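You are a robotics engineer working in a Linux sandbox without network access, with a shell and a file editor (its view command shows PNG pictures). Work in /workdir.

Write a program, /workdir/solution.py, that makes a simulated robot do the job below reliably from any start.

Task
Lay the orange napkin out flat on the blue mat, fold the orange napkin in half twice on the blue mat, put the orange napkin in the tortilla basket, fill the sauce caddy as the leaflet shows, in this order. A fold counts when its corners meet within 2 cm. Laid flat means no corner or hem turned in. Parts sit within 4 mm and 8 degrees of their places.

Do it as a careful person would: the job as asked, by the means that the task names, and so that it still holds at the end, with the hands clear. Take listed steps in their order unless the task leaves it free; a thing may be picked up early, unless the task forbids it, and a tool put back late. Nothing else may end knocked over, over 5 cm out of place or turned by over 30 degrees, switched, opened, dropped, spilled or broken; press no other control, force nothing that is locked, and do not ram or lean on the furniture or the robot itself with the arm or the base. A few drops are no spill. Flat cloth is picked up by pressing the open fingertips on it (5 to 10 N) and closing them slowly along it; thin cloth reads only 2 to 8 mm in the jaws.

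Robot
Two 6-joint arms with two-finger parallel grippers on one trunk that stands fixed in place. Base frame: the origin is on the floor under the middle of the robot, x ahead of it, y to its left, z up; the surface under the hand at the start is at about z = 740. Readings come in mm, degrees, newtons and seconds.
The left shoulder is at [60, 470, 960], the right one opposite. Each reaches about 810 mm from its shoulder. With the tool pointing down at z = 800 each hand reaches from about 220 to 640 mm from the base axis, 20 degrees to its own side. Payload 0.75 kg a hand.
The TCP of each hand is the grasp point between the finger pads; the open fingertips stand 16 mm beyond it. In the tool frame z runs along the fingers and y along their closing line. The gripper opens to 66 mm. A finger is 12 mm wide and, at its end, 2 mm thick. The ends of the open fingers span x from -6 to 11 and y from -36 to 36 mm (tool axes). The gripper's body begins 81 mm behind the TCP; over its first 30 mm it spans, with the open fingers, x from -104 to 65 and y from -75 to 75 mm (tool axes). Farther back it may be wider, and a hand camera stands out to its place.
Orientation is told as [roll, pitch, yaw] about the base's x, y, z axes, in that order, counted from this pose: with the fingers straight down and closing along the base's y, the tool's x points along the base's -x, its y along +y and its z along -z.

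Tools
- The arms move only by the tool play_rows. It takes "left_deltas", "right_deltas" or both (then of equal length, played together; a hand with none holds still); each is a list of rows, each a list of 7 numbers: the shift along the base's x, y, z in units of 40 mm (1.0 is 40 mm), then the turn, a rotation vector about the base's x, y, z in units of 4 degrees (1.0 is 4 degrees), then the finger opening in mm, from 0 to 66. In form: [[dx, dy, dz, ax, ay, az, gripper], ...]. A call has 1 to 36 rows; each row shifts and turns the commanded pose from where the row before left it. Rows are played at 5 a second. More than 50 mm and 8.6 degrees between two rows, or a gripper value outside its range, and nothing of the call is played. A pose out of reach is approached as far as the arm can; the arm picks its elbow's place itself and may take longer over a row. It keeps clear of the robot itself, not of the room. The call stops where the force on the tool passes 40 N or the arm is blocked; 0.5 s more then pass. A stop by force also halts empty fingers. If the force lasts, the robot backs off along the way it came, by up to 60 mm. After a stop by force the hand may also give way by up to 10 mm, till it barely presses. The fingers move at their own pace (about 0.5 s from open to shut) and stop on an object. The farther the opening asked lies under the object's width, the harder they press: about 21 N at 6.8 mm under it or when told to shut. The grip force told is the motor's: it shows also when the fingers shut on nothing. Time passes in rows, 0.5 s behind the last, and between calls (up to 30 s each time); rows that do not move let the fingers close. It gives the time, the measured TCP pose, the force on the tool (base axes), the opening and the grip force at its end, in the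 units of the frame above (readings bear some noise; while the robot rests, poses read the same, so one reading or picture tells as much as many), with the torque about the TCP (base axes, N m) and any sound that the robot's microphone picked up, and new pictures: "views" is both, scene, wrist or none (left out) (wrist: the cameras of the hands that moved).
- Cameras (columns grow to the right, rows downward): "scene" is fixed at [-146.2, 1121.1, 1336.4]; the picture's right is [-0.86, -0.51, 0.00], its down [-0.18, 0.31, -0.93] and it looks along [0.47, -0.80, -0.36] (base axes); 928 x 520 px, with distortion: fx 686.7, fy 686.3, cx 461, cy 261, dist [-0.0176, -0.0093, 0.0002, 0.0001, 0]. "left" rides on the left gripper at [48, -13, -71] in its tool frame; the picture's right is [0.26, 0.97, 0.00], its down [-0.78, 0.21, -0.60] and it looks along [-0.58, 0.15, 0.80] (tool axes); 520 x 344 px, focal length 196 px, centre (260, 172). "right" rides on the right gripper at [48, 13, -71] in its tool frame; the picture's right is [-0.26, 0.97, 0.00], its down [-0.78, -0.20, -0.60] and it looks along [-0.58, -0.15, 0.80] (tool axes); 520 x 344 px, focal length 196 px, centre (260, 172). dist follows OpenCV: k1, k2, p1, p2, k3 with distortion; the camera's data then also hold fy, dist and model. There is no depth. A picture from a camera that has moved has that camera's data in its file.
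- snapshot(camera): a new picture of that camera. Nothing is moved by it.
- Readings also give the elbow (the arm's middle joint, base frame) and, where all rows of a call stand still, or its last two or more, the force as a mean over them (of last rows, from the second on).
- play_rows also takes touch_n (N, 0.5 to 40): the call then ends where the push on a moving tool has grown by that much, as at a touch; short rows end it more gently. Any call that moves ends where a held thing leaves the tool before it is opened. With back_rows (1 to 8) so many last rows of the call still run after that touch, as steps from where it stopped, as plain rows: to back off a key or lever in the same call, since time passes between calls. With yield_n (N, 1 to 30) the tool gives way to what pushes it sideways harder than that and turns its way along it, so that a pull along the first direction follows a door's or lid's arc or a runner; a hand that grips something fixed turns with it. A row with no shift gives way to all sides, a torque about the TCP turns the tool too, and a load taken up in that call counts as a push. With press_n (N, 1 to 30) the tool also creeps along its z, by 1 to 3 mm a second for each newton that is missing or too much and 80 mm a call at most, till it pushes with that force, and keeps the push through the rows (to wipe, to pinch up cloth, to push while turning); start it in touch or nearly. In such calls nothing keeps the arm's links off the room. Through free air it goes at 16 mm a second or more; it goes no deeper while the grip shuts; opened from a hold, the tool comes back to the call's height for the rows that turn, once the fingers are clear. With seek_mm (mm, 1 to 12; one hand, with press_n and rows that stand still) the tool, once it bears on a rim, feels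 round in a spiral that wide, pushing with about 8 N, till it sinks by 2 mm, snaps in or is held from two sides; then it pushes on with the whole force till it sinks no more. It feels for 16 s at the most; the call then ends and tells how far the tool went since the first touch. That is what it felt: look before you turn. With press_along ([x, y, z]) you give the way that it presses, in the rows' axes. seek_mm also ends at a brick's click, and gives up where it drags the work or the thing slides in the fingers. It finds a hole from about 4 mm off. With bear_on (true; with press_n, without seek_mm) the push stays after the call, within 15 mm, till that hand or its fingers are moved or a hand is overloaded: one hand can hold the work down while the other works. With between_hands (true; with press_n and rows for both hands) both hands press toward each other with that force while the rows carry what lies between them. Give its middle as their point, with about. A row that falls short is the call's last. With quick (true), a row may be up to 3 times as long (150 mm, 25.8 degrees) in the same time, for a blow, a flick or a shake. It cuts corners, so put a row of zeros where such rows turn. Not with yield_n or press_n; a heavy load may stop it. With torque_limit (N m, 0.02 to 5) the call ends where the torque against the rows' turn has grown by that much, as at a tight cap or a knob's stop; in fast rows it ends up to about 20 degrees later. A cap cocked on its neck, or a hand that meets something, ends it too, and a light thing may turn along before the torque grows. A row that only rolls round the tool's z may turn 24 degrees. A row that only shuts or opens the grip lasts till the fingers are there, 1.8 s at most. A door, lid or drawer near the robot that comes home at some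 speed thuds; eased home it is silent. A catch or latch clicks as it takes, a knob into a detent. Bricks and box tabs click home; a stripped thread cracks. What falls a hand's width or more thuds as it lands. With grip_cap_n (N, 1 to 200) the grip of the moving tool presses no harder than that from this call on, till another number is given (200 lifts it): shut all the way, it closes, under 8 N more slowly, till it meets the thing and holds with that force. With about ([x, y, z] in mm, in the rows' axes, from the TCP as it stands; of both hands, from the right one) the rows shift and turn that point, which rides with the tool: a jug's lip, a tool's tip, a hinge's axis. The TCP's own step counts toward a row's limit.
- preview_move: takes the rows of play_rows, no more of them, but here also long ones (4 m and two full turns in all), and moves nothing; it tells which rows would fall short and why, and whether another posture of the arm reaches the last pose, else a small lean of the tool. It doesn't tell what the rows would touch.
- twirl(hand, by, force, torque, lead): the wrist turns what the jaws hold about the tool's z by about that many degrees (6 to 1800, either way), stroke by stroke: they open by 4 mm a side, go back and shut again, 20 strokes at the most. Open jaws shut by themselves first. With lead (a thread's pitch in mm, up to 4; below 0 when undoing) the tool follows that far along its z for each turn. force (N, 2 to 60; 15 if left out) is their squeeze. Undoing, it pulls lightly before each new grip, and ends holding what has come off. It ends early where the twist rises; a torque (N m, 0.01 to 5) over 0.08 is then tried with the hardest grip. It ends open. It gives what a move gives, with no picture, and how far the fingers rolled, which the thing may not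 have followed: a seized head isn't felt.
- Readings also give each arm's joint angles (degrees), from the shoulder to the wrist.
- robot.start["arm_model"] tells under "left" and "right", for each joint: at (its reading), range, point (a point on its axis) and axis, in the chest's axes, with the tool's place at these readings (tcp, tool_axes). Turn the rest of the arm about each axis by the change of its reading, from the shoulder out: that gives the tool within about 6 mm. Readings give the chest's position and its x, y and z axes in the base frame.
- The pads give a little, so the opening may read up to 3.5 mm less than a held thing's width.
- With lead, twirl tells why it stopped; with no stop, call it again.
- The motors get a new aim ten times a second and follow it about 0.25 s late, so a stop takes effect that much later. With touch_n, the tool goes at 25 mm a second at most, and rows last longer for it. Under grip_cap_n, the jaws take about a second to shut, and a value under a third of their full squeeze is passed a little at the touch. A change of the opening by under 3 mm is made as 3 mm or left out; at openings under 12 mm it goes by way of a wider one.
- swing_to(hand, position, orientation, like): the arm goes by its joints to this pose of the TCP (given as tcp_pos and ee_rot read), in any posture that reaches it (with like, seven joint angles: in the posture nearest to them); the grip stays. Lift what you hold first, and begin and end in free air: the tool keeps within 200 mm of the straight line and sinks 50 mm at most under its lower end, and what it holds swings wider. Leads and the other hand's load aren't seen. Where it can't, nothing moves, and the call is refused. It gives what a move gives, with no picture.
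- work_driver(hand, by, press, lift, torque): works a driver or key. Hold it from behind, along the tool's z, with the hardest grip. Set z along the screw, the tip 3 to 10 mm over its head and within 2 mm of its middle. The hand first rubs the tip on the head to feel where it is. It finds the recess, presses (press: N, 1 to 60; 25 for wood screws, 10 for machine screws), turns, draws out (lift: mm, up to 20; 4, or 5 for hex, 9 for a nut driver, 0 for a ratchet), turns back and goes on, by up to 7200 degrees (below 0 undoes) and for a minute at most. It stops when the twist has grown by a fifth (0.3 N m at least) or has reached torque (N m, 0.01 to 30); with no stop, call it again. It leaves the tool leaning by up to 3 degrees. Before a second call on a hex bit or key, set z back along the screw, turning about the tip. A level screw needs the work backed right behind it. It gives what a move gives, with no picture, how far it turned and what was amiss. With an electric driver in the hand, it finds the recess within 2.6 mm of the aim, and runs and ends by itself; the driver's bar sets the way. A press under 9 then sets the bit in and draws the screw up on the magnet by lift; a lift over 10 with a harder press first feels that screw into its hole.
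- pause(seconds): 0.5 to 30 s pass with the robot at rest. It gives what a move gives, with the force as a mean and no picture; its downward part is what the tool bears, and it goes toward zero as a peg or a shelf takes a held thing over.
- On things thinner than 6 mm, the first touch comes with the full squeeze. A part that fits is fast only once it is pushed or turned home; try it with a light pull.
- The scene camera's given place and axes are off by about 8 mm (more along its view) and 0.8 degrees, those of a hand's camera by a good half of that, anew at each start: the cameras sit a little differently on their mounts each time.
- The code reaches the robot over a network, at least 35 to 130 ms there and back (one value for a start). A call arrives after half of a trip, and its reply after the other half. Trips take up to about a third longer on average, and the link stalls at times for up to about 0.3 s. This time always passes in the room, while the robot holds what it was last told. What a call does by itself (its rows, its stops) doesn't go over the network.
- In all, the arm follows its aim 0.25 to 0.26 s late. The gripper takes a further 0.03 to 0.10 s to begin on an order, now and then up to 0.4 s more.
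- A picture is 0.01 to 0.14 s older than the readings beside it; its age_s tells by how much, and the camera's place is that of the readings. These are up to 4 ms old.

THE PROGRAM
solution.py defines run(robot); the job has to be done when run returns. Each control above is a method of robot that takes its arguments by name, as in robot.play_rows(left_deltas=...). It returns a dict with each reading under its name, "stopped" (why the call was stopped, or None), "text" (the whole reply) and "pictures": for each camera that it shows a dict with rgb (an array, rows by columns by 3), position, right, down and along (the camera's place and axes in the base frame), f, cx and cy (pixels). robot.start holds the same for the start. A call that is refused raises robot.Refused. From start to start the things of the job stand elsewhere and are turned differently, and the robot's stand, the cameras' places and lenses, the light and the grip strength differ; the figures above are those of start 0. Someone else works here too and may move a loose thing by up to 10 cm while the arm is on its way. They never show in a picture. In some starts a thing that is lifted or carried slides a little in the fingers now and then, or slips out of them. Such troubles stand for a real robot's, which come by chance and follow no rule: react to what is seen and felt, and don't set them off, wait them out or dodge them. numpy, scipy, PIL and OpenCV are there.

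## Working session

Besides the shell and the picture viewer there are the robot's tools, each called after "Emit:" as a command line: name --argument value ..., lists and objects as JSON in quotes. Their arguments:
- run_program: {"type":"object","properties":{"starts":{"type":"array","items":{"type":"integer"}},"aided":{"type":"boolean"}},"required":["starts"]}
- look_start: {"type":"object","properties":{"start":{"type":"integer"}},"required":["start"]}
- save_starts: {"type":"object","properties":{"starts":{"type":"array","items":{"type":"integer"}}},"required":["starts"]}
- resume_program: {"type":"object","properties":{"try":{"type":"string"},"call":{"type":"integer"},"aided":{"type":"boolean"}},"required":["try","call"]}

Start 0 reads:
t: 0.0
left_tcp_pos: [334.0, 117.8, 1028.7]
left_ee_rot: [1.1, 0.8, -0.1]
left_force: [1.0, -0.1, -0.4]
left_ft_torque: [-0.01, -0.04, 0.04]
left_gripper_width: 66.0
left_finger_force: 0.1
left_joint angles: [52.2, 18.3, 0.0, 71.2, 0.0, 91.8, 52.0]
left_elbow: [152.9, 350.9, 1226.1]
right_tcp_pos: [351.8, -225.3, 1071.5]
right_ee_rot: [-0.7, 0.9, 0.2]
right_force: [-0.9, -0.8, 0.6]
right_ft_torque: [0.04, 0.01, 0.01]
right_gripper_width: 66.0
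right_finger_force: 0.1
right_joint angles: [40.0, 5.0, 0.0, 81.6, 0.0, 94.6, 39.7]
right_elbow: [125.0, -415.1, 1253.9]
chest position: [0.2, -0.2, 959.9]
chest axes: [[1.0, 0.0, 0.0], [0.0, 1.0, 0.0], [0.0, 0.0, 1.0]]
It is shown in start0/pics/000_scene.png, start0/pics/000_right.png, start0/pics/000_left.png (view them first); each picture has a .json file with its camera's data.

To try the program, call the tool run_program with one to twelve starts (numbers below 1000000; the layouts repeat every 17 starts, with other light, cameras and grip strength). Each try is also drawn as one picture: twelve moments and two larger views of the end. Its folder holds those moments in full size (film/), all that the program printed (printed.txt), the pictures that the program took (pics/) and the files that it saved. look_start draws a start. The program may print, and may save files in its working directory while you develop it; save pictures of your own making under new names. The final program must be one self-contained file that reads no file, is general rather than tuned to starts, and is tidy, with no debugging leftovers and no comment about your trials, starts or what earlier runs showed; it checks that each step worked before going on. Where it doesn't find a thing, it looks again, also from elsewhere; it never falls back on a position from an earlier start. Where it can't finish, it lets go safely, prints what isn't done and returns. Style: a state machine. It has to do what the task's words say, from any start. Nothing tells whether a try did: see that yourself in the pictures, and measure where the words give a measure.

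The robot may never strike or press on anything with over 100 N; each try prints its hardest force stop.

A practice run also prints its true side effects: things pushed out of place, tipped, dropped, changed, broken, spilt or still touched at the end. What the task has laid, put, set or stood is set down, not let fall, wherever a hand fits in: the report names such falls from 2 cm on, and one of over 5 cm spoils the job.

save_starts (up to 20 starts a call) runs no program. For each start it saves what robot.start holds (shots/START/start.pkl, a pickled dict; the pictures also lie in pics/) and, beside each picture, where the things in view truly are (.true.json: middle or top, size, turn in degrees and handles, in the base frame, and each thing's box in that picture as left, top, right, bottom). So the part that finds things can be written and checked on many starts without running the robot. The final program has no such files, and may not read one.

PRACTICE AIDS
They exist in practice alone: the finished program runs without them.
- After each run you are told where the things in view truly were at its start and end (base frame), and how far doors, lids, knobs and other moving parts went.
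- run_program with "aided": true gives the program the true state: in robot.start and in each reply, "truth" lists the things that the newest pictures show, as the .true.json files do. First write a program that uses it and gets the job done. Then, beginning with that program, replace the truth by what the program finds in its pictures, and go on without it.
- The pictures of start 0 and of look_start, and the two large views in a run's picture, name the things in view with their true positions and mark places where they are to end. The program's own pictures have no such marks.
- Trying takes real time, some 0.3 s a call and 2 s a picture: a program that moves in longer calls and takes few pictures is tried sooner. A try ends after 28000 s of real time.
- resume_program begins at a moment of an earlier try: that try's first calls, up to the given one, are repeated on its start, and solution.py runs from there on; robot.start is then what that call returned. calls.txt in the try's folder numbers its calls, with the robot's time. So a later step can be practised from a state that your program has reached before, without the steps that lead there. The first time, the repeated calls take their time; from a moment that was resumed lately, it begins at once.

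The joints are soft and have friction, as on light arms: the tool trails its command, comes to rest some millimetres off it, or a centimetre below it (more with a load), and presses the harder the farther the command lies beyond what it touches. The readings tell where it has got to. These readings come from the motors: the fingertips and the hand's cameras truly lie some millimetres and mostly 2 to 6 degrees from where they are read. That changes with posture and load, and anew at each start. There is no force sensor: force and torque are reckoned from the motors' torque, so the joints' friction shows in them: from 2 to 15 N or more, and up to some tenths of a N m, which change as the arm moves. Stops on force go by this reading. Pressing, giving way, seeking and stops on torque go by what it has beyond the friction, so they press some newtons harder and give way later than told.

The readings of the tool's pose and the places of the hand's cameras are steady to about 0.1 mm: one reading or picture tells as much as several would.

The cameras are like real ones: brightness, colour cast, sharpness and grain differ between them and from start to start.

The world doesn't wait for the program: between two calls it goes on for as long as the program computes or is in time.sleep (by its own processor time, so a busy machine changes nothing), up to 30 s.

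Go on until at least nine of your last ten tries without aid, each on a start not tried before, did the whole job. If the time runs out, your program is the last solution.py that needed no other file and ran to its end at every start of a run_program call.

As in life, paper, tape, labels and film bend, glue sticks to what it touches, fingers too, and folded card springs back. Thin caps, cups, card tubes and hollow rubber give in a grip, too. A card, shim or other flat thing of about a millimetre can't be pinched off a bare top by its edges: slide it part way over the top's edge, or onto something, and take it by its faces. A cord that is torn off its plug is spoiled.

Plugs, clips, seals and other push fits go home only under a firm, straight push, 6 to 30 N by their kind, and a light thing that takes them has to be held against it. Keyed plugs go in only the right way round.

```bash
cd /workdir; ls -laR . | head -50; cat start0/pics/*.json; nproc; free -g; python3 --version; pip list 2>/dev/null
```

```text
.:
total 16
drwxr-xr-x  4 agent agent 4096 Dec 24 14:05 .
drwxr-xr-x 22 root  root  4096 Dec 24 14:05 ..
drwxr-xr-x  2 agent agent 4096 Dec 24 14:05 pics
drwxr-xr-x  3 agent agent 4096 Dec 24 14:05 start0

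./pics:
total 8
drwxr-xr-x 2 agent agent 4096 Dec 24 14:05 .
drwxr-xr-x 4 agent agent 4096 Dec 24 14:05 ..

./start0:
total 12
drwxr-xr-x 3 agent agent 4096 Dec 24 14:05 .
drwxr-xr-x 4 agent agent 4096 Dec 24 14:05 ..
drwxr-xr-x 2 agent agent 4096 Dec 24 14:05 pics

./start0/pics:
total 1308
drwxr-xr-x 2 agent agent   4096 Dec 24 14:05 .
drwxr-xr-x 3 agent agent   4096 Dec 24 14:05 ..
-rw-r--r-- 1 agent agent    196 Jan  1  1970 000_left.json
-rw-r--r-- 1 agent agent 295667 Jan  1  1970 000_left.png
-rw-r--r-- 1 agent agent    196 Jan  1  1970 000_right.json
-rw-r--r-- 1 agent agent 285963 Jan  1  1970 000_right.png
-rw-r--r-- 1 agent agent    276 Jan  1  1970 000_scene.json
-rw-r--r-- 1 agent agent 730605 Jan  1  1970 000_scene.png
{"position": [285.6, 103.6, 1100.2], "right": [-0.2537, 0.9671, 0.0212], "down": [0.7836, 0.1927, 0.5906], "along": [0.5671, 0.1664, -0.8067], "f": 196.1, "cx": 260.0, "cy": 172.0, "age_s": 0.038}{"position": [304.1, -212.0, 1142.7], "right": [0.2516, 0.9677, -0.016], "down": [0.7851, -0.1945, 0.588], "along": [0.566, -0.1605, -0.8087], "f": 196.1, "cx": 260.0, "cy": 172.0, "age_s": 0.033}{"position": [-146.2, 1121.1, 1336.4], "right": [-0.8627, -0.5057, 0.0], "down": [-0.182, 0.3105, -0.933], "along": [0.4718, -0.8049, -0.3599], "f": 686.7, "cx": 461.0, "cy": 261.0, "fy": 686.3, "dist": [-0.0176, -0.0093, 0.0002, 0.0001, 0], "model": "radial", "age_s": 0.027}2
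               total        used        free      shared  buff/cache   available
Mem:               3           0           3           0           0           3
Swap:              0           0           0
Python 3.13.15
```

View /workdir/start0/pics/000_scene.png

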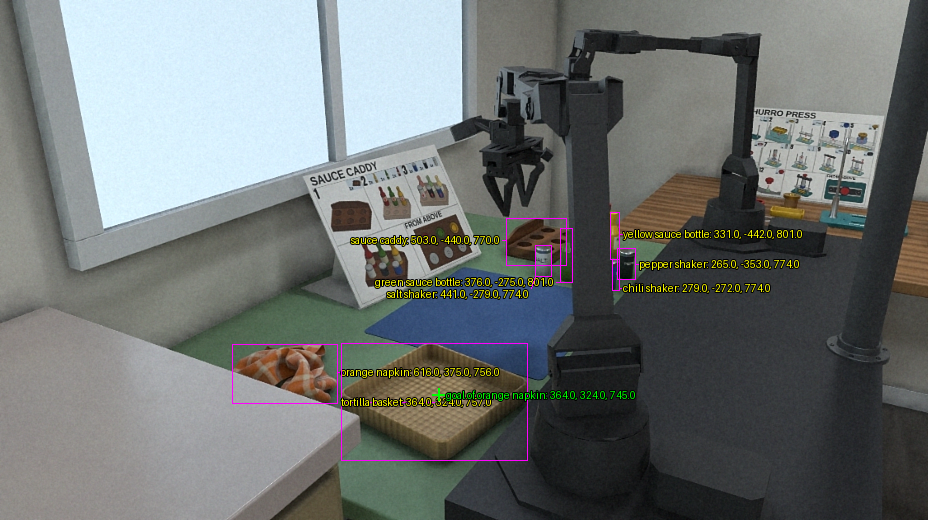

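View /workdir/start0/pics/000_right.png

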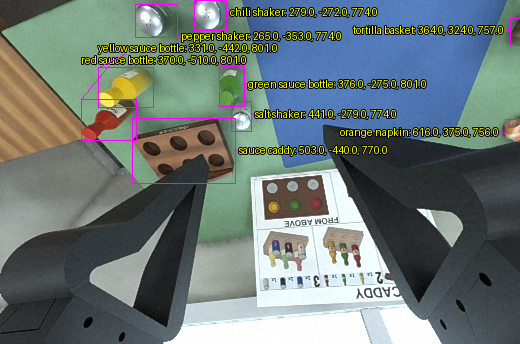

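View /workdir/start0/pics/000_left.png

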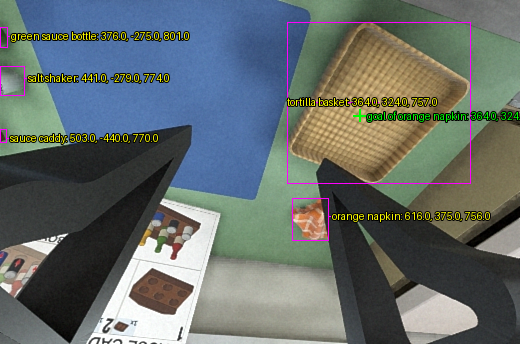

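Emit:
save_starts --starts '[0,1,2,3,4,5,6,7,8,9,10,11,12,13,14,15,16,17,18,19]'

```text
shots/0: start.pkl, pics/000_scene.true.json, pics/000_right.true.json, pics/000_left.true.json
shots/1: start.pkl, pics/000_scene.true.json, pics/000_right.true.json, pics/000_left.true.json
shots/2: start.pkl, pics/000_scene.true.json, pics/000_right.true.json, pics/000_left.true.json
shots/3: start.pkl, pics/000_scene.true.json, pics/000_right.true.json, pics/000_left.true.json
shots/4: start.pkl, pics/000_scene.true.json, pics/000_right.true.json, pics/000_left.true.json
shots/5: start.pkl, pics/000_scene.true.json, pics/000_right.true.json, pics/000_left.true.json
shots/6: start.pkl, pics/000_scene.true.json, pics/000_right.true.json, pics/000_left.true.json
shots/7: start.pkl, pics/000_scene.true.json, pics/000_right.true.json, pics/000_left.true.json
shots/8: start.pkl, pics/000_scene.true.json, pics/000_right.true.json, pics/000_left.true.json
shots/9: start.pkl, pics/000_scene.true.json, pics/000_right.true.json, pics/000_left.true.json
shots/10: start.pkl, pics/000_scene.true.json, pics/000_right.true.json, pics/000_left.true.json
shots/11: start.pkl, pics/000_scene.true.json, pics/000_right.true.json, pics/000_left.true.json
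shots/12: start.pkl, pics/000_scene.true.json, pics/000_right.true.json, pics/000_left.true.json
shots/13: start.pkl, pics/000_scene.true.json, pics/000_right.true.json, pics/000_left.true.json
shots/14: start.pkl, pics/000_scene.true.json, pics/000_right.true.json, pics/000_left.true.json
shots/15: start.pkl, pics/000_scene.true.json, pics/000_right.true.json, pics/000_left.true.json
shots/16: start.pkl, pics/000_scene.true.json, pics/000_right.true.json, pics/000_left.true.json
shots/17: start.pkl, pics/000_scene.true.json, pics/000_right.true.json, pics/000_left.true.json
shots/18: start.pkl, pics/000_scene.true.json, pics/000_right.true.json, pics/000_left.true.json
shots/19: start.pkl, pics/000_scene.true.json, pics/000_right.true.json, pics/000_left.true.json
```

```bash
cd /workdir; ls shots shots/0 shots/0/pics; cat shots/0/pics/*.true.json; python3 -c "
import numpy, scipy, cv2, PIL; print(numpy.__version__, scipy.__version__, cv2.__version__, PIL.__version__)
import pickle; d=pickle.load(open('shots/0/start.pkl','rb'))
for k,v in d.items():
    if k=='pictures':
        for c,p in v.items(): print(c,{a:(b if a!='rgb' else b.shape) for a,b in p.items()})
    else: print(k,v)
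"; python3 -c "import matplotlib"; python3 -c "import mujoco"; python3 -c "import torch"; python3 -c "import sklearn"; which gcc g++
```

```text
shots:
0
1
10
11
12
13
14
15
16
17
18
19
2
3
4
5
6
7
8
9

shots/0:
pics
start.pkl

shots/0/pics:
000_left.json
000_left.png
000_left.true.json
000_right.json
000_right.png
000_right.true.json
000_scene.json
000_scene.png
000_scene.true.json
{"time_s": 0.0, "things": [{"name": "orange napkin", "centre": [616.0, 375.0, 756.0], "corners": [[562.0, 455.0, 754.0], [517.0, 399.0, 744.0], [633.0, 275.0, 747.0], [736.0, 383.0, 749.0]], "top_z": 792.0, "own_corners": [[530.0, 439.0, 758.0], [594.0, 327.0, 742.0], [627.0, 339.0, 783.0], [661.0, 456.0, 741.0]], "lies_open": 0.29, "box": [292, 198, 328, 240]}, {"name": "blue mat", "top": [435.0, -25.0, 742.0], "size": [400.0, 380.0], "yaw": -90.0}, {"name": "tortilla basket", "top": [364.0, 324.0, 745.0], "size": [210.0, 210.0], "yaw": -99.0}, {"name": "sauce caddy", "centre": [503.0, -440.0, 770.0], "size": [196.0, 128.0, 60.0], "yaw": -93.0, "tilt": 0, "foot_top_z": [740.0, 800.0], "box": [0, 129, 6, 142]}, {"name": "red sauce bottle", "centre": [370.0, -510.0, 801.0], "size": [36.0, 36.0, 122.0], "yaw": -91.0, "tilt": 0, "foot_top_z": [740.0, 862.0]}, {"name": "green sauce bottle", "centre": [376.0, -275.0, 801.0], "size": [36.0, 36.0, 122.0], "yaw": -39.0, "tilt": 0, "foot_top_z": [740.0, 862.0], "box": [0, 27, 7, 47]}, {"name": "yellow sauce bottle", "centre": [331.0, -442.0, 801.0], "size": [36.0, 36.0, 122.0], "yaw": -48.0, "tilt": 0, "foot_top_z": [740.0, 862.0]}, {"name": "salt shaker", "centre": [441.0, -279.0, 774.0], "size": [36.0, 36.0, 68.0], "yaw": 178.0, "tilt": 0, "foot_top_z": [740.0, 808.0], "box": [0, 66, 24, 95]}, {"name": "pepper shaker", "centre": [265.0, -353.0, 774.0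], "size": [36.0, 36.0, 68.0], "yaw": -121.0, "tilt": 0, "foot_top_z": [740.0, 808.0]}, {"name": "chili shaker", "centre": [279.0, -272.0, 774.0], "size": [36.0, 36.0, 68.0], "yaw": -51.0, "tilt": 0, "foot_top_z": [740.0, 808.0]}, {"name": "tortilla basket", "centre": [364.0, 324.0, 757.0], "size": [220.0, 220.0, 35.0], "yaw": -99.0, "tilt": 0, "foot_top_z": [740.0, 775.0], "box": [287, 22, 470, 183]}]}{"time_s": 0.0, "things": [{"name": "orange napkin", "centre": [616.0, 375.0, 756.0], "corners": [[562.0, 455.0, 754.0], [517.0, 399.0, 744.0], [633.0, 275.0, 747.0], [736.0, 383.0, 749.0]], "top_z": 792.0, "own_corners": [[530.0, 439.0, 758.0], [594.0, 327.0, 742.0], [627.0, 339.0, 783.0], [661.0, 456.0, 741.0]], "lies_open": 0.29, "box": [505, 119, 520, 141]}, {"name": "blue mat", "top": [435.0, -25.0, 742.0], "size": [400.0, 380.0], "yaw": -90.0}, {"name": "tortilla basket", "top": [364.0, 324.0, 745.0], "size": [210.0, 210.0], "yaw": -99.0}, {"name": "sauce caddy", "centre": [503.0, -440.0, 770.0], "size": [196.0, 128.0, 60.0], "yaw": -93.0, "tilt": 0, "foot_top_z": [740.0, 800.0], "box": [132, 118, 235, 183]}, {"name": "red sauce bottle", "centre": [370.0, -510.0, 801.0], "size": [36.0, 36.0, 122.0], "yaw": -91.0, "tilt": 0, "foot_top_z": [740.0, 862.0], "box": [81, 99, 136, 140]}, {"name": "green sauce bottle", "centre": [376.0, -275.0, 801.0], "size": [36.0, 36.0, 122.0], "yaw": -39.0, "tilt": 0, "foot_top_z": [740.0, 862.0], "box": [219, 66, 244, 106]}, {"name": "yellow sauce bottle", "centre": [331.0, -442.0, 801.0], "size": [36.0, 36.0, 122.0], "yaw": -48.0, "tilt": 0, "foot_top_z": [740.0, 862.0], "box": [98, 67, 153, 107]}, {"name": "salt shaker", "centre": [441.0, -279.0, 774.0], "size": [36.0, 36.0, 68.0], "yaw": 178.0, "tilt": 0, "foot_top_z": [740.0, 808.0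], "box": [231, 101, 251, 131]}, {"name": "pepper shaker", "centre": [265.0, -353.0, 774.0], "size": [36.0, 36.0, 68.0], "yaw": -121.0, "tilt": 0, "foot_top_z": [740.0, 808.0], "box": [135, 4, 177, 37]}, {"name": "chili shaker", "centre": [279.0, -272.0, 774.0], "size": [36.0, 36.0, 68.0], "yaw": -51.0, "tilt": 0, "foot_top_z": [740.0, 808.0], "box": [194, 0, 226, 30]}, {"name": "tortilla basket", "centre": [364.0, 324.0, 757.0], "size": [220.0, 220.0, 35.0], "yaw": -99.0, "tilt": 0, "foot_top_z": [740.0, 775.0], "box": [510, 18, 520, 45]}]}{"time_s": 0.0, "things": [{"name": "orange napkin", "centre": [616.0, 375.0, 756.0], "corners": [[562.0, 455.0, 754.0], [517.0, 399.0, 744.0], [633.0, 275.0, 747.0], [736.0, 383.0, 749.0]], "top_z": 792.0, "own_corners": [[530.0, 439.0, 758.0], [594.0, 327.0, 742.0], [627.0, 339.0, 783.0], [661.0, 456.0, 741.0]], "lies_open": 0.29, "box": [232, 344, 337, 403]}, {"name": "blue mat", "top": [435.0, -25.0, 742.0], "size": [400.0, 380.0], "yaw": -90.0}, {"name": "tortilla basket", "top": [364.0, 324.0, 745.0], "size": [210.0, 210.0], "yaw": -99.0}, {"name": "sauce caddy", "centre": [503.0, -440.0, 770.0], "size": [196.0, 128.0, 60.0], "yaw": -93.0, "tilt": 0, "foot_top_z": [740.0, 800.0], "box": [506, 218, 566, 265]}, {"name": "red sauce bottle", "centre": [370.0, -510.0, 801.0], "size": [36.0, 36.0, 122.0], "yaw": -91.0, "tilt": 0, "foot_top_z": [740.0, 862.0]}, {"name": "green sauce bottle", "centre": [376.0, -275.0, 801.0], "size": [36.0, 36.0, 122.0], "yaw": -39.0, "tilt": 0, "foot_top_z": [740.0, 862.0], "box": [560, 228, 572, 282]}, {"name": "yellow sauce bottle", "centre": [331.0, -442.0, 801.0], "size": [36.0, 36.0, 122.0], "yaw": -48.0, "tilt": 0, "foot_top_z": [740.0, 862.0], "box": [610, 212, 619, 259]}, {"name": "salt shaker",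 "centre": [441.0, -279.0, 774.0], "size": [36.0, 36.0, 68.0], "yaw": 178.0, "tilt": 0, "foot_top_z": [740.0, 808.0], "box": [535, 245, 551, 276]}, {"name": "pepper shaker", "centre": [265.0, -353.0, 774.0], "size": [36.0, 36.0, 68.0], "yaw": -121.0, "tilt": 0, "foot_top_z": [740.0, 808.0], "box": [617, 248, 635, 279]}, {"name": "chili shaker", "centre": [279.0, -272.0, 774.0], "size": [36.0, 36.0, 68.0], "yaw": -51.0, "tilt": 0, "foot_top_z": [740.0, 808.0], "box": [612, 259, 619, 290]}, {"name": "tortilla basket", "centre": [364.0, 324.0, 757.0], "size": [220.0, 220.0, 35.0], "yaw": -99.0, "tilt": 0, "foot_top_z": [740.0, 775.0], "box": [341, 343, 527, 460]}]}2.3.5 1.16.1 4.12.0 12.3.0
stopped None
text t: 0.0
left_tcp_pos: [334.0, 117.8, 1028.7]
left_ee_rot: [1.1, 0.8, -0.1]
left_force: [1.0, -0.1, -0.4]
left_ft_torque: [-0.01, -0.04, 0.04]
left_gripper_width: 66.0
left_finger_force: 0.1
left_joint angles: [52.2, 18.3, 0.0, 71.2, 0.0, 91.8, 52.0]
left_elbow: [152.9, 350.9, 1226.1]
right_tcp_pos: [351.8, -225.3, 1071.5]
right_ee_rot: [-0.7, 0.9, 0.2]
right_force: [-0.9, -0.8, 0.6]
right_ft_torque: [0.04, 0.01, 0.01]
right_gripper_width: 66.0
right_finger_force: 0.1
right_joint angles: [40.0, 5.0, 0.0, 81.6, 0.0, 94.6, 39.7]
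right_elbow: [125.0, -415.1, 1253.9]
chest position: [0.2, -0.2, 959.9]
chest axes: [[1.0, 0.0, 0.0], [0.0, 1.0, 0.0], [0.0, 0.0, 1.0]]
t 0.0
left_tcp_pos [334.0, 117.8, 1028.7]
left_ee_rot [1.1, 0.8, -0.1]
left_force [1.0, -0.1, -0.4]
left_ft_torque [-0.01, -0.04, 0.04]
left_gripper_width 66.0
left_finger_force 0.1
left_joint angles [52.2, 18.3, 0.0, 71.2, 0.0, 91.8, 52.0]
left_elbow [152.9, 350.9, 1226.1]
right_tcp_pos [351.8, -225.3, 1071.5]
right_ee_rot [-0.7, 0.9, 0.2]
right_force [-0.9, -0.8, 0.6]
right_ft_torque [0.04, 0.01, 0.01]
right_gripper_width 66.0
right_finger_force 0.1
right_joint angles [40.0, 5.0, 0.0, 81.6, 0.0, 94.6, 39.7]
right_elbow [125.0, -415.1, 1253.9]
chest position [0.2, -0.2, 959.9]
chest axes [[1.0, 0.0, 0.0], [0.0, 1.0, 0.0], [0.0, 0.0, 1.0]]
scene {'position': array([-146.2, 1121.1, 1336.4]), 'right': array([-0.8627, -0.5057,  0.    ]), 'down': array([-0.182 ,  0.3105, -0.933 ]), 'along': array([ 0.4718, -0.8049, -0.3599]), 'f': 686.7, 'cx': 461.0, 'cy': 261.0, 'fy': 686.3, 'dist': array([-0.0176, -0.0093,  0.0002,  0.0001,  0.    ]), 'model': 'radial', 'age_s': 0.027, 'rgb': (520, 928, 3)}
right {'position': array([ 304.1, -212. , 1142.7]), 'right': array([ 0.2516,  0.9677, -0.016 ]), 'down': array([ 0.7851, -0.1945,  0.588 ]), 'along': array([ 0.566 , -0.1605, -0.8087]), 'f': 196.1, 'cx': 260.0, 'cy': 172.0, 'age_s': 0.033, 'rgb': (344, 520, 3)}
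left {'position': array([ 285.6,  103.6, 1100.2]), 'right': array([-0.2537,  0.9671,  0.0212]), 'down': array([0.7836, 0.1927, 0.5906]), 'along': array([ 0.5671,  0.1664, -0.8067]), 'f': 196.1, 'cx': 260.0, 'cy': 172.0, 'age_s': 0.038, 'rgb': (344, 520, 3)}
arm_model {'left': {'at': [52.16, 18.34, 0.0, 71.24, -0.01, 91.79, 51.98], 'range': [[-175.0, 175.0], [-104.0, 70.0], [0.0, 0.0], [2.0, 178.0], [-175.0, 175.0], [-105.0, 126.0], [-175.0, 175.0]], 'point': [[60.0, 470.0, -48.0], [60.0, 470.0, 0.0], [60.0, 470.0, 0.0], [152.6, 350.8, 266.0], [275.3, 192.9, 267.5], [336.6, 113.9, 268.3], [335.1, 115.9, 163.6]], 'axis': [[0.0, 0.0, -1.0], [0.7897, 0.6135, 0.0], [0.0, 0.0, 0.0], [0.7897, 0.6135, 0.0], [-0.6135, 0.7897, -0.0075], [0.7897, 0.6135, 0.0002], [0.0145, -0.0189, 0.9997]], 'slides': [False, False, False, False, False, False, False], 'tcp': [333.8, 117.7, 68.6], 'tool_axes': [[-0.9999, 0.0022, 0.0137], [0.0025, 0.9998, 0.0189], [-0.0137, 0.0189, -0.9997]]}, 'right': {'at': [39.96, 4.97, 0.0, 81.64, 0.04, 94.57, 39.68], 'range': [[-175.0, 175.0], [-104.0, 70.0], [0.0, 0.0], [2.0, 178.0], [-175.0, 175.0], [-105.0, 126.0], [-175.0, 175.0]], 'point': [[60.0, -470.0, -48.1], [60.0, -470.0, 0.0], [60.0, -470.0, 0.0], [125.4, -415.2, 293.7], [278.4, -287.0, 305.5], [355.0, -222.9, 311.4], [353.3, -224.2, 206.7]], 'axis': [[0.0, 0.0, 1.0], [-0.6422, 0.7665, 0.0], [0.0, 0.0, 0.0], [-0.6422, 0.7665, 0.0], [0.7652, 0.6411, 0.0591], [-0.6422, 0.7665, 0.0007], [-0.0163, -0.0127, -0.9998]], 'slides': [False, False, False, False, False, False, False], 'tcp': [351.8, -225.4, 111.7], 'tool_axes': [[-0.9999, -0.0039, 0.0155], [-0.0041, 0.9999, -0.0126], [-0.0155, -0.0127, -0.9998]]}}Traceback (most recent call last):
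  File "<string>", line 1, in <module>
    import matplotlib
ModuleNotFoundError: No module named 'matplotlib'
Traceback (most recent call last):
  File "<string>", line 1, in <module>
    import torch
ModuleNotFoundError: No module named 'torch'
Traceback (most recent call last):
  File "<string>", line 1, in <module>
    import sklearn
ModuleNotFoundError: No module named 'sklearn'
which: no gcc in (/usr/local/sbin:/usr/local/bin:/usr/sbin:/usr/bin:/sbin:/bin)
which: no g++ in (/usr/local/sbin:/usr/local/bin:/usr/sbin:/usr/bin:/sbin:/bin)
```

```bash
cd /workdir; mkdir -p dev tmp; cat > dev/mont.py <<'E'
import sys, cv2, numpy as np
def mont(ims, cols, scale=1.0, labels=None):
    h=max(i.shape[0] for i in ims); w=max(i.shape[1] for i in ims)
    rows=(len(ims)+cols-1)//cols
    out=np.zeros((rows*h,cols*w,3),np.uint8)
    for k,i in enumerate(ims):
        i=i.copy()
        if i.ndim==2: i=cv2.cvtColor(i,cv2.COLOR_GRAY2BGR)
        if labels: cv2.putText(i,str(labels[k]),(3,16),0,0.55,(0,0,0),3); cv2.putText(i,str(labels[k]),(3,16),0,0.55,(0,255,255),1)
        out[k//cols*h:k//cols*h+i.shape[0],k%cols*w:k%cols*w+i.shape[1]]=i
    if scale!=1: out=cv2.resize(out,None,fx=scale,fy=scale,interpolation=cv2.INTER_AREA if scale<1 else cv2.INTER_CUBIC)
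    return out
if __name__=='__main__':
    out,cols,scale=sys.argv[1],int(sys.argv[2]),float(sys.argv[3])
    fs=sys.argv[4:]
    cv2.imwrite(out,mont([cv2.imread(f) for f in fs],cols,scale,['/'.join(f.split('/')[-3::2])[-28:] for f in fs]))
E
python3 dev/mont.py tmp/a.png 3 0.7 shots/{1,2,3,4,5,6,7,8,9}/pics/000_scene.png
python3 - <<'E'
import json,pickle
for s in range(20):
    T={}
    for c in ['scene','left','right']:
        for t in json.load(open(f'shots/{s}/pics/000_{c}.true.json'))['things']:
            T[t['name']+('T' if 'top' in t else '')]=t
    d=pickle.load(open(f'shots/{s}/start.pkl','rb'))
    print(s,d['chest position'],d['left_tcp_pos'],d['right_tcp_pos'],d['pictures']['scene']['position'],d['pictures']['left']['f'],d['pictures']['right']['f'])
    print('   ',' | '.join(f"{k.replace(' sauce bottle','B').replace(' shaker','S')} {[int(v) for v in t.get('centre',t.get('top'))]} {t.get('yaw','')} {[int(v) for v in t['size']] if 'size' in t and ('mat' in k or 'caddy' in k or 'basketT' in k) else ''} {t.get('lies_open','')}" for k,t in T.items()))
E
```

```text
0 [0.2, -0.2, 959.9] [334.0, 117.8, 1028.7] [351.8, -225.3, 1071.5] [-146.2 1121.1 1336.4] 196.1 196.1
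    orange napkin [616, 375, 756]   0.29 | blue matT [435, -25, 742] -90.0 [400, 380]  | tortilla basketT [364, 324, 745] -99.0 [210, 210]  | sauce caddy [503, -440, 770] -93.0 [196, 128, 60]  | redB [370, -510, 801] -91.0   | greenB [376, -275, 801] -39.0   | yellowB [331, -442, 801] -48.0   | saltS [441, -279, 774] 178.0   | pepperS [265, -353, 774] -121.0   | chiliS [279, -272, 774] -51.0   | tortilla basket [364, 324, 757] -99.0  
1 [-0.1, 0.0, 960.2] [346.8, 63.7, 957.1] [336.3, -248.4, 1071.6] [  34.1 -925.8 1249.4] 196.1 196.1
    orange napkin [632, 350, 757]   0.29 | blue matT [435, -25, 742] -90.0 [400, 380]  | tortilla basketT [371, 336, 745] -105.0 [210, 210]  | sauce caddy [524, -326, 770] 4.0 [196, 128, 60]  | redB [431, -456, 801] -97.0   | greenB [525, -538, 801] -116.0   | yellowB [304, -421, 801] -2.0   | saltS [319, -536, 774] -150.0   | pepperS [358, -344, 774] -111.0   | chiliS [305, -280, 774] 34.0   | tortilla basket [371, 336, 757] -105.0  
2 [-0.0, -0.0, 959.9] [341.3, 93.2, 1022.5] [319.8, -150.0, 1010.8] [  245.4 -1041.6  1216.2] 196.1 196.1
    orange napkin [658, 301, 759]   0.28 | blue matT [435, -25, 742] -90.0 [400, 380]  | tortilla basketT [391, 338, 745] -95.0 [210, 210]  | sauce caddy [577, -348, 770] 163.0 [196, 128, 60]  | redB [299, -459, 801] -44.0   | greenB [379, -415, 801] 96.0   | yellowB [410, -481, 801] 113.0   | saltS [354, -280, 774] 141.0   | pepperS [391, -574, 774] -77.0   | chiliS [345, -347, 774] -110.0   | tortilla basket [391, 338, 757] -95.0  
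3 [-0.0, -0.1, 960.0] [275.3, 89.9, 1071.0] [400.0, -298.7, 1049.6] [ 199.  -993.5 1157.6] 196.1 196.1
    orange napkin [608, 341, 755]   0.3 | blue matT [435, -25, 742] -90.0 [400, 380]  | tortilla basketT [381, 372, 745] -80.0 [210, 210]  | sauce caddy [553, -352, 770] 159.0 [196, 128, 60]  | redB [340, -475, 801] 148.0   | greenB [444, -530, 801] -116.0   | yellowB [399, -369, 801] -98.0   | saltS [322, -407, 774] -176.0   | pepperS [357, -552, 774] -170.0   | chiliS [324, -325, 774] -133.0   | tortilla basket [381, 372, 757] -80.0  
4 [-0.2, -0.0, 960.1] [283.1, 59.3, 1075.8] [441.3, -306.3, 979.2] [ -291.2 -1155.1  1398.4] 196.1 196.1
    orange napkin [628, 335, 756]   0.29 | blue matT [435, -25, 742] -90.0 [400, 380]  | tortilla basketT [395, 329, 745] -85.0 [210, 210]  | sauce caddy [588, -372, 770] 93.0 [196, 128, 60]  | redB [245, -315, 801] -98.0   | greenB [287, -498, 801] 110.0   | yellowB [373, -406, 801] -167.0   | saltS [387, -318, 774] 5.0   | pepperS [408, -506, 774] 126.0   | chiliS [289, -431, 774] 150.0   | sauce caddy leaflet [789, -250, 873] -86.0 [420, 193, 265]  | tortilla basket [395, 329, 757] -85.0  
5 [-0.1, 0.1, 960.0] [333.5, 117.4, 999.3] [357.9, -215.8, 1035.0] [ -144.5 -1215.   1455.1] 196.1 196.1
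    orange napkin [660, 346, 754]   0.31 | blue matT [435, -25, 742] -90.0 [400, 380]  | tortilla basketT [377, 340, 745] -77.0 [210, 210]  | sauce caddy [558, -382, 770] -143.0 [196, 128, 60]  | redB [395, -304, 801] -168.0   | greenB [258, -438, 801] -55.0   | yellowB [274, -525, 801] -81.0   | saltS [265, -368, 774] -20.0   | pepperS [398, -387, 774] 160.0   | chiliS [303, -277, 774] -26.0   | tortilla basket [377, 340, 757] -77.0  
6 [-0.0, 0.2, 960.1] [342.6, 83.2, 1025.8] [356.2, -218.9, 1026.7] [ -146.5 -1265.3  1268.5] 196.1 196.1
    orange napkin [645, 225, 755]   0.29 | blue matT [485, -75, 742] -90.0 [400, 380]  | tortilla basketT [398, 312, 745] -95.0 [210, 210]  | sauce caddy [629, -454, 770] 124.0 [196, 128, 60]  | redB [420, -589, 801] -160.0   | greenB [484, -305, 801] -82.0   | yellowB [411, -353, 801] 119.0   | saltS [334, -353, 774] 61.0   | pepperS [440, -418, 774] -76.0   | chiliS [363, -436, 774] -93.0   | tortilla basket [398, 312, 757] -95.0  
7 [0.2, 0.2, 959.8] [350.2, 36.3, 1002.0] [404.9, -349.3, 1026.9] [ 158.6  816.9 1251.2] 196.1 196.1
    orange napkin [664, 321, 757]   0.29 | blue matT [485, -75, 742] -90.0 [400, 380]  | tortilla basketT [396, 308, 745] -89.0 [210, 210]  | sauce caddy [626, -377, 771] 51.0 [196, 128, 60]  | redB [320, -448, 801] -134.0   | greenB [533, -607, 801] 72.0   | yellowB [419, -385, 801] -6.0   | saltS [372, -513, 774] -80.0   | pepperS [424, -324, 774] -47.0   | chiliS [330, -320, 774] -116.0   | tortilla basket [396, 308, 757] -89.0  
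8 [-0.1, -0.1, 959.9] [348.8, 54.0, 982.1] [400.4, -251.9, 1044.6] [ 250.6  872.  1301.7] 196.1 196.1
    orange napkin [626, 364, 756]   0.3 | blue matT [435, -25, 742] -90.0 [400, 380]  | tortilla basketT [368, 312, 745] -91.0 [210, 210]  | sauce caddy [560, -482, 770] -28.0 [196, 128, 60]  | redB [383, -451, 801] -119.0   | greenB [457, -310, 801] 29.0   | yellowB [313, -526, 801] 104.0   | saltS [339, -305, 774] -1.0   | pepperS [377, -372, 774] -42.0   | chiliS [278, -416, 774] 71.0   | tortilla basket [368, 312, 757] -91.0  
9 [0.1, -0.0, 960.0] [284.3, 52.5, 1068.3] [349.5, -229.9, 1056.1] [ 121.2 1175.2 1435.4] 196.1 196.1
    orange napkin [587, 296, 753]   0.32 | blue matT [435, -25, 742] -90.0 [400, 380]  | tortilla basketT [365, 345, 745] -99.0 [210, 210]  | sauce caddy [468, -459, 770] -111.0 [196, 128, 60]  | redB [327, -444, 801] -94.0   | greenB [504, -286, 801] -124.0   | yellowB [268, -276, 801] -46.0   | saltS [249, -380, 774] -177.0   | pepperS [261, -466, 774] 154.0   | chiliS [319, -373, 774] -65.0   | tortilla basket [365, 345, 757] -99.0  
10 [0.1, 0.0, 959.8] [341.2, 92.6, 998.3] [468.2, -349.8, 993.4] [  -24.2 -1268.4  1431.3] 196.1 196.1
    orange napkin [626, 282, 756]   0.31 | blue matT [435, -25, 742] -90.0 [400, 380]  | tortilla basketT [374, 339, 745] -101.0 [210, 210]  | sauce caddy [555, -408, 770] 6.0 [196, 128, 60]  | redB [336, -434, 801] -9.0   | greenB [418, -577, 801] -168.0   | yellowB [394, -421, 801] 99.0   | saltS [277, -450, 774] 87.0   | pepperS [315, -328, 774] -46.0   | chiliS [484, -298, 774] 98.0   | tortilla basket [374, 339, 757] -101.0   | sauce caddy leaflet [794, -191, 873] -88.0 [420, 193, 265] 
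11 [-0.1, 0.1, 960.1] [281.2, 66.0, 1072.2] [363.6, -205.4, 1030.1] [ 1.0000e-01 -9.0650e+02  1.2232e+03] 196.1 196.1
    orange napkin [651, 311, 755]   0.27 | blue matT [435, -25, 742] -90.0 [400, 380]  | tortilla basketT [374, 365, 745] -81.0 [210, 210]  | sauce caddy [595, -357, 770] -95.0 [196, 128, 60]  | redB [401, -395, 801] -176.0   | greenB [366, -308, 801] -139.0   | yellowB [256, -374, 801] -155.0   | saltS [277, -299, 774] 17.0   | pepperS [335, -379, 774] -110.0   | chiliS [433, -541, 774] -46.0  
12 [-0.2, 0.1, 960.1] [348.1, 57.7, 1002.1] [366.5, -278.8, 1010.2] [  89.8  793.  1277.7] 196.1 196.1
    orange napkin [648, 243, 757]   0.29 | blue matT [435, -75, 742] -90.0 [400, 380]  | tortilla basketT [369, 320, 745] -89.0 [210, 210]  | sauce caddy [554, -383, 770] -92.0 [196, 128, 60]  | redB [349, -354, 801] -96.0   | greenB [413, -381, 801] -107.0   | yellowB [279, -361, 801] 68.0   | saltS [412, -527, 774] 87.0   | pepperS [313, -468, 774] -8.0   | chiliS [286, -298, 774] -164.0   | tortilla basket [369, 320, 757] -89.0   | sauce caddy leaflet [763, -178, 873] -93.0 [420, 193, 265] 
13 [0.0, 0.1, 959.9] [341.0, 92.0, 1017.4] [433.8, -286.6, 979.9] [-267.3 1048.6 1387.7] 196.1 196.1
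    orange napkin [631, 324, 757]   0.31 | blue matT [435, -25, 742] -90.0 [400, 380]  | tortilla basketT [373, 314, 745] -86.0 [210, 210]  | sauce caddy [564, -359, 770] -5.0 [196, 128, 60]  | redB [361, -541, 801] -160.0   | greenB [345, -349, 801] 97.0   | yellowB [272, -303, 801] 92.0   | saltS [433, -493, 774] 40.0   | pepperS [279, -420, 774] 88.0   | chiliS [411, -324, 774] 88.0   | tortilla basket [373, 314, 757] -86.0   | sauce caddy leaflet [780, -271, 873] -90.0 [420, 193, 265] 
14 [-0.1, -0.0, 960.0] [348.6, 55.2, 956.9] [423.4, -302.5, 1010.5] [  -91.1 -1257.3  1436.1] 196.1 196.1
    orange napkin [622, 322, 756]   0.31 | blue matT [435, -25, 742] -90.0 [400, 380]  | tortilla basketT [397, 309, 745] -87.0 [210, 210]  | sauce caddy [605, -408, 770] -80.0 [196, 128, 60]  | redB [401, -324, 801] 94.0   | greenB [449, -409, 801] -45.0   | yellowB [478, -518, 801] 147.0   | saltS [392, -569, 774] 9.0   | pepperS [386, -476, 774] -60.0   | chiliS [346, -308, 774] -84.0   | tortilla basket [397, 309, 757] -87.0   | sauce caddy leaflet [802, -230, 873] -90.0 [420, 193, 265] 
15 [0.1, -0.0, 960.2] [282.3, 62.8, 1059.5] [311.7, -167.4, 1046.2] [   34.4 -1317.9  1388.8] 196.1 196.1
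    orange napkin [643, 284, 755]   0.29 | blue matT [435, -25, 742] -90.0 [400, 380]  | tortilla basketT [338, 355, 745] -91.0 [210, 210]  | sauce caddy [597, -484, 770] 72.0 [196, 128, 60]  | redB [370, -333, 801] 55.0   | greenB [542, -324, 801] -66.0   | yellowB [385, -418, 801] 54.0   | saltS [459, -296, 774] 16.0   | pepperS [313, -534, 774] -6.0   | chiliS [273, -296, 774] 11.0   | tortilla basket [338, 355, 757] -91.0  
16 [0.0, -0.1, 960.1] [343.8, 81.7, 998.6] [346.8, -233.2, 1052.3] [ 170.5 -943.3 1228. ] 196.1 196.1
    orange napkin [619, 338, 756]   0.25 | blue matT [435, -25, 742] -90.0 [400, 380]  | tortilla basketT [372, 365, 745] -82.0 [210, 210]  | sauce caddy [593, -385, 770] -102.0 [196, 128, 60]  | redB [462, -302, 801] 83.0   | greenB [453, -372, 801] 111.0   | yellowB [379, -442, 801] 165.0   | saltS [319, -360, 774] -98.0   | pepperS [262, -271, 774] -14.0   | chiliS [264, -520, 774] -13.0   | tortilla basket [372, 365, 757] -82.0  
17 [-0.1, 0.0, 959.9] [326.2, 137.4, 998.4] [355.7, -218.8, 1039.9] [  27.3 -898.  1313.6] 196.1 196.1
    orange napkin [616, 375, 756]   0.29 | blue matT [435, -25, 742] -90.0 [400, 380]  | tortilla basketT [364, 324, 745] -99.0 [210, 210]  | sauce caddy [503, -440, 770] -93.0 [196, 128, 60]  | redB [370, -510, 801] -91.0   | greenB [376, -275, 801] -39.0   | yellowB [331, -442, 801] -48.0   | saltS [441, -279, 774] 178.0   | pepperS [265, -353, 774] -121.0   | chiliS [279, -272, 774] -51.0   | tortilla basket [364, 324, 757] -99.0  
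18 [-0.1, 0.1, 959.9] [346.7, 69.0, 1033.4] [371.9, -284.2, 1070.4] [ 112.7  895.  1118.3] 196.1 196.1
    orange napkin [632, 350, 757]   0.29 | blue matT [435, -25, 742] -90.0 [400, 380]  | tortilla basketT [371, 336, 745] -105.0 [210, 210]  | sauce caddy [524, -326, 770] 4.0 [196, 128, 60]  | redB [431, -456, 801] -97.0   | greenB [525, -538, 801] -116.0   | yellowB [304, -421, 801] -2.0   | saltS [319, -536, 774] -150.0   | pepperS [358, -344, 774] -111.0   | chiliS [305, -280, 774] 34.0   | tortilla basket [371, 336, 757] -105.0  
19 [-0.1, -0.0, 959.9] [340.4, 94.7, 980.0] [314.6, -160.7, 1029.0] [ 100.5 -978.6 1286.7] 196.1 196.1
    orange napkin [658, 301, 759]   0.28 | blue matT [435, -25, 742] -90.0 [400, 380]  | tortilla basketT [391, 338, 745] -95.0 [210, 210]  | sauce caddy [577, -348, 770] 163.0 [196, 128, 60]  | redB [299, -459, 801] -44.0   | greenB [379, -415, 801] 96.0   | yellowB [410, -481, 801] 113.0   | saltS [354, -280, 774] 141.0   | pepperS [391, -574, 774] -77.0   | chiliS [345, -347, 774] -110.0   | tortilla basket [391, 338, 757] -95.0  
```

View /workdir/tmp/a.png

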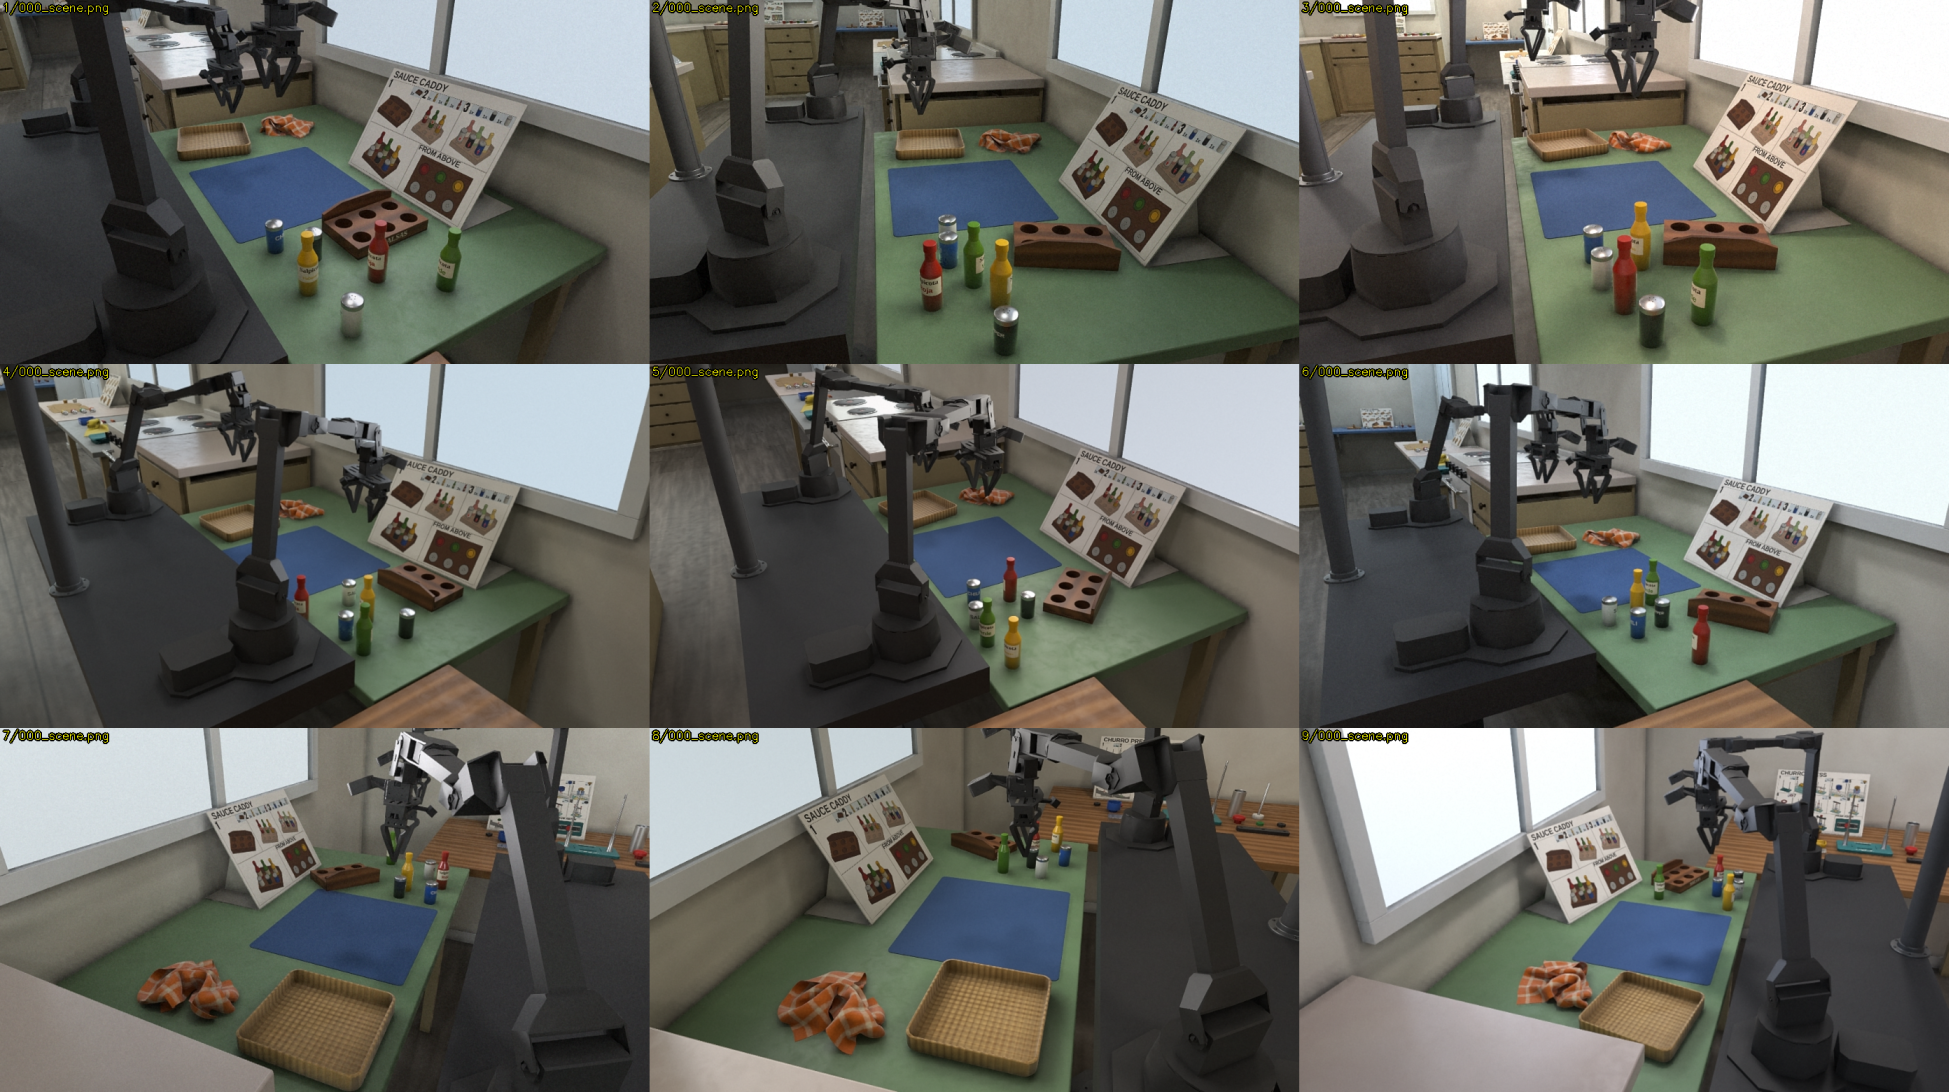

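```bash
cd /workdir; python3 - <<'E'
import cv2, sys
sys.path.insert(0,'dev')
from mont import mont
ims=[]
for s,(x,y) in [(1,(490,90)),(2,(580,110)),(3,(550,90))]:
    i=cv2.imread(f'shots/{s}/pics/000_scene.png')[y:y+270,x:x+280]
    ims.append(cv2.resize(i,None,fx=2.3,fy=2.3,interpolation=cv2.INTER_LANCZOS4))
cv2.imwrite('tmp/a.png',mont(ims,3))
ims=[cv2.imread(f'shots/{s}/pics/000_right.png')[::-1,::-1] for s in range(16)]
cv2.imwrite('tmp/b.png',mont(ims,4,0.95,list(range(16))))
E
```

```text
(no output)
```

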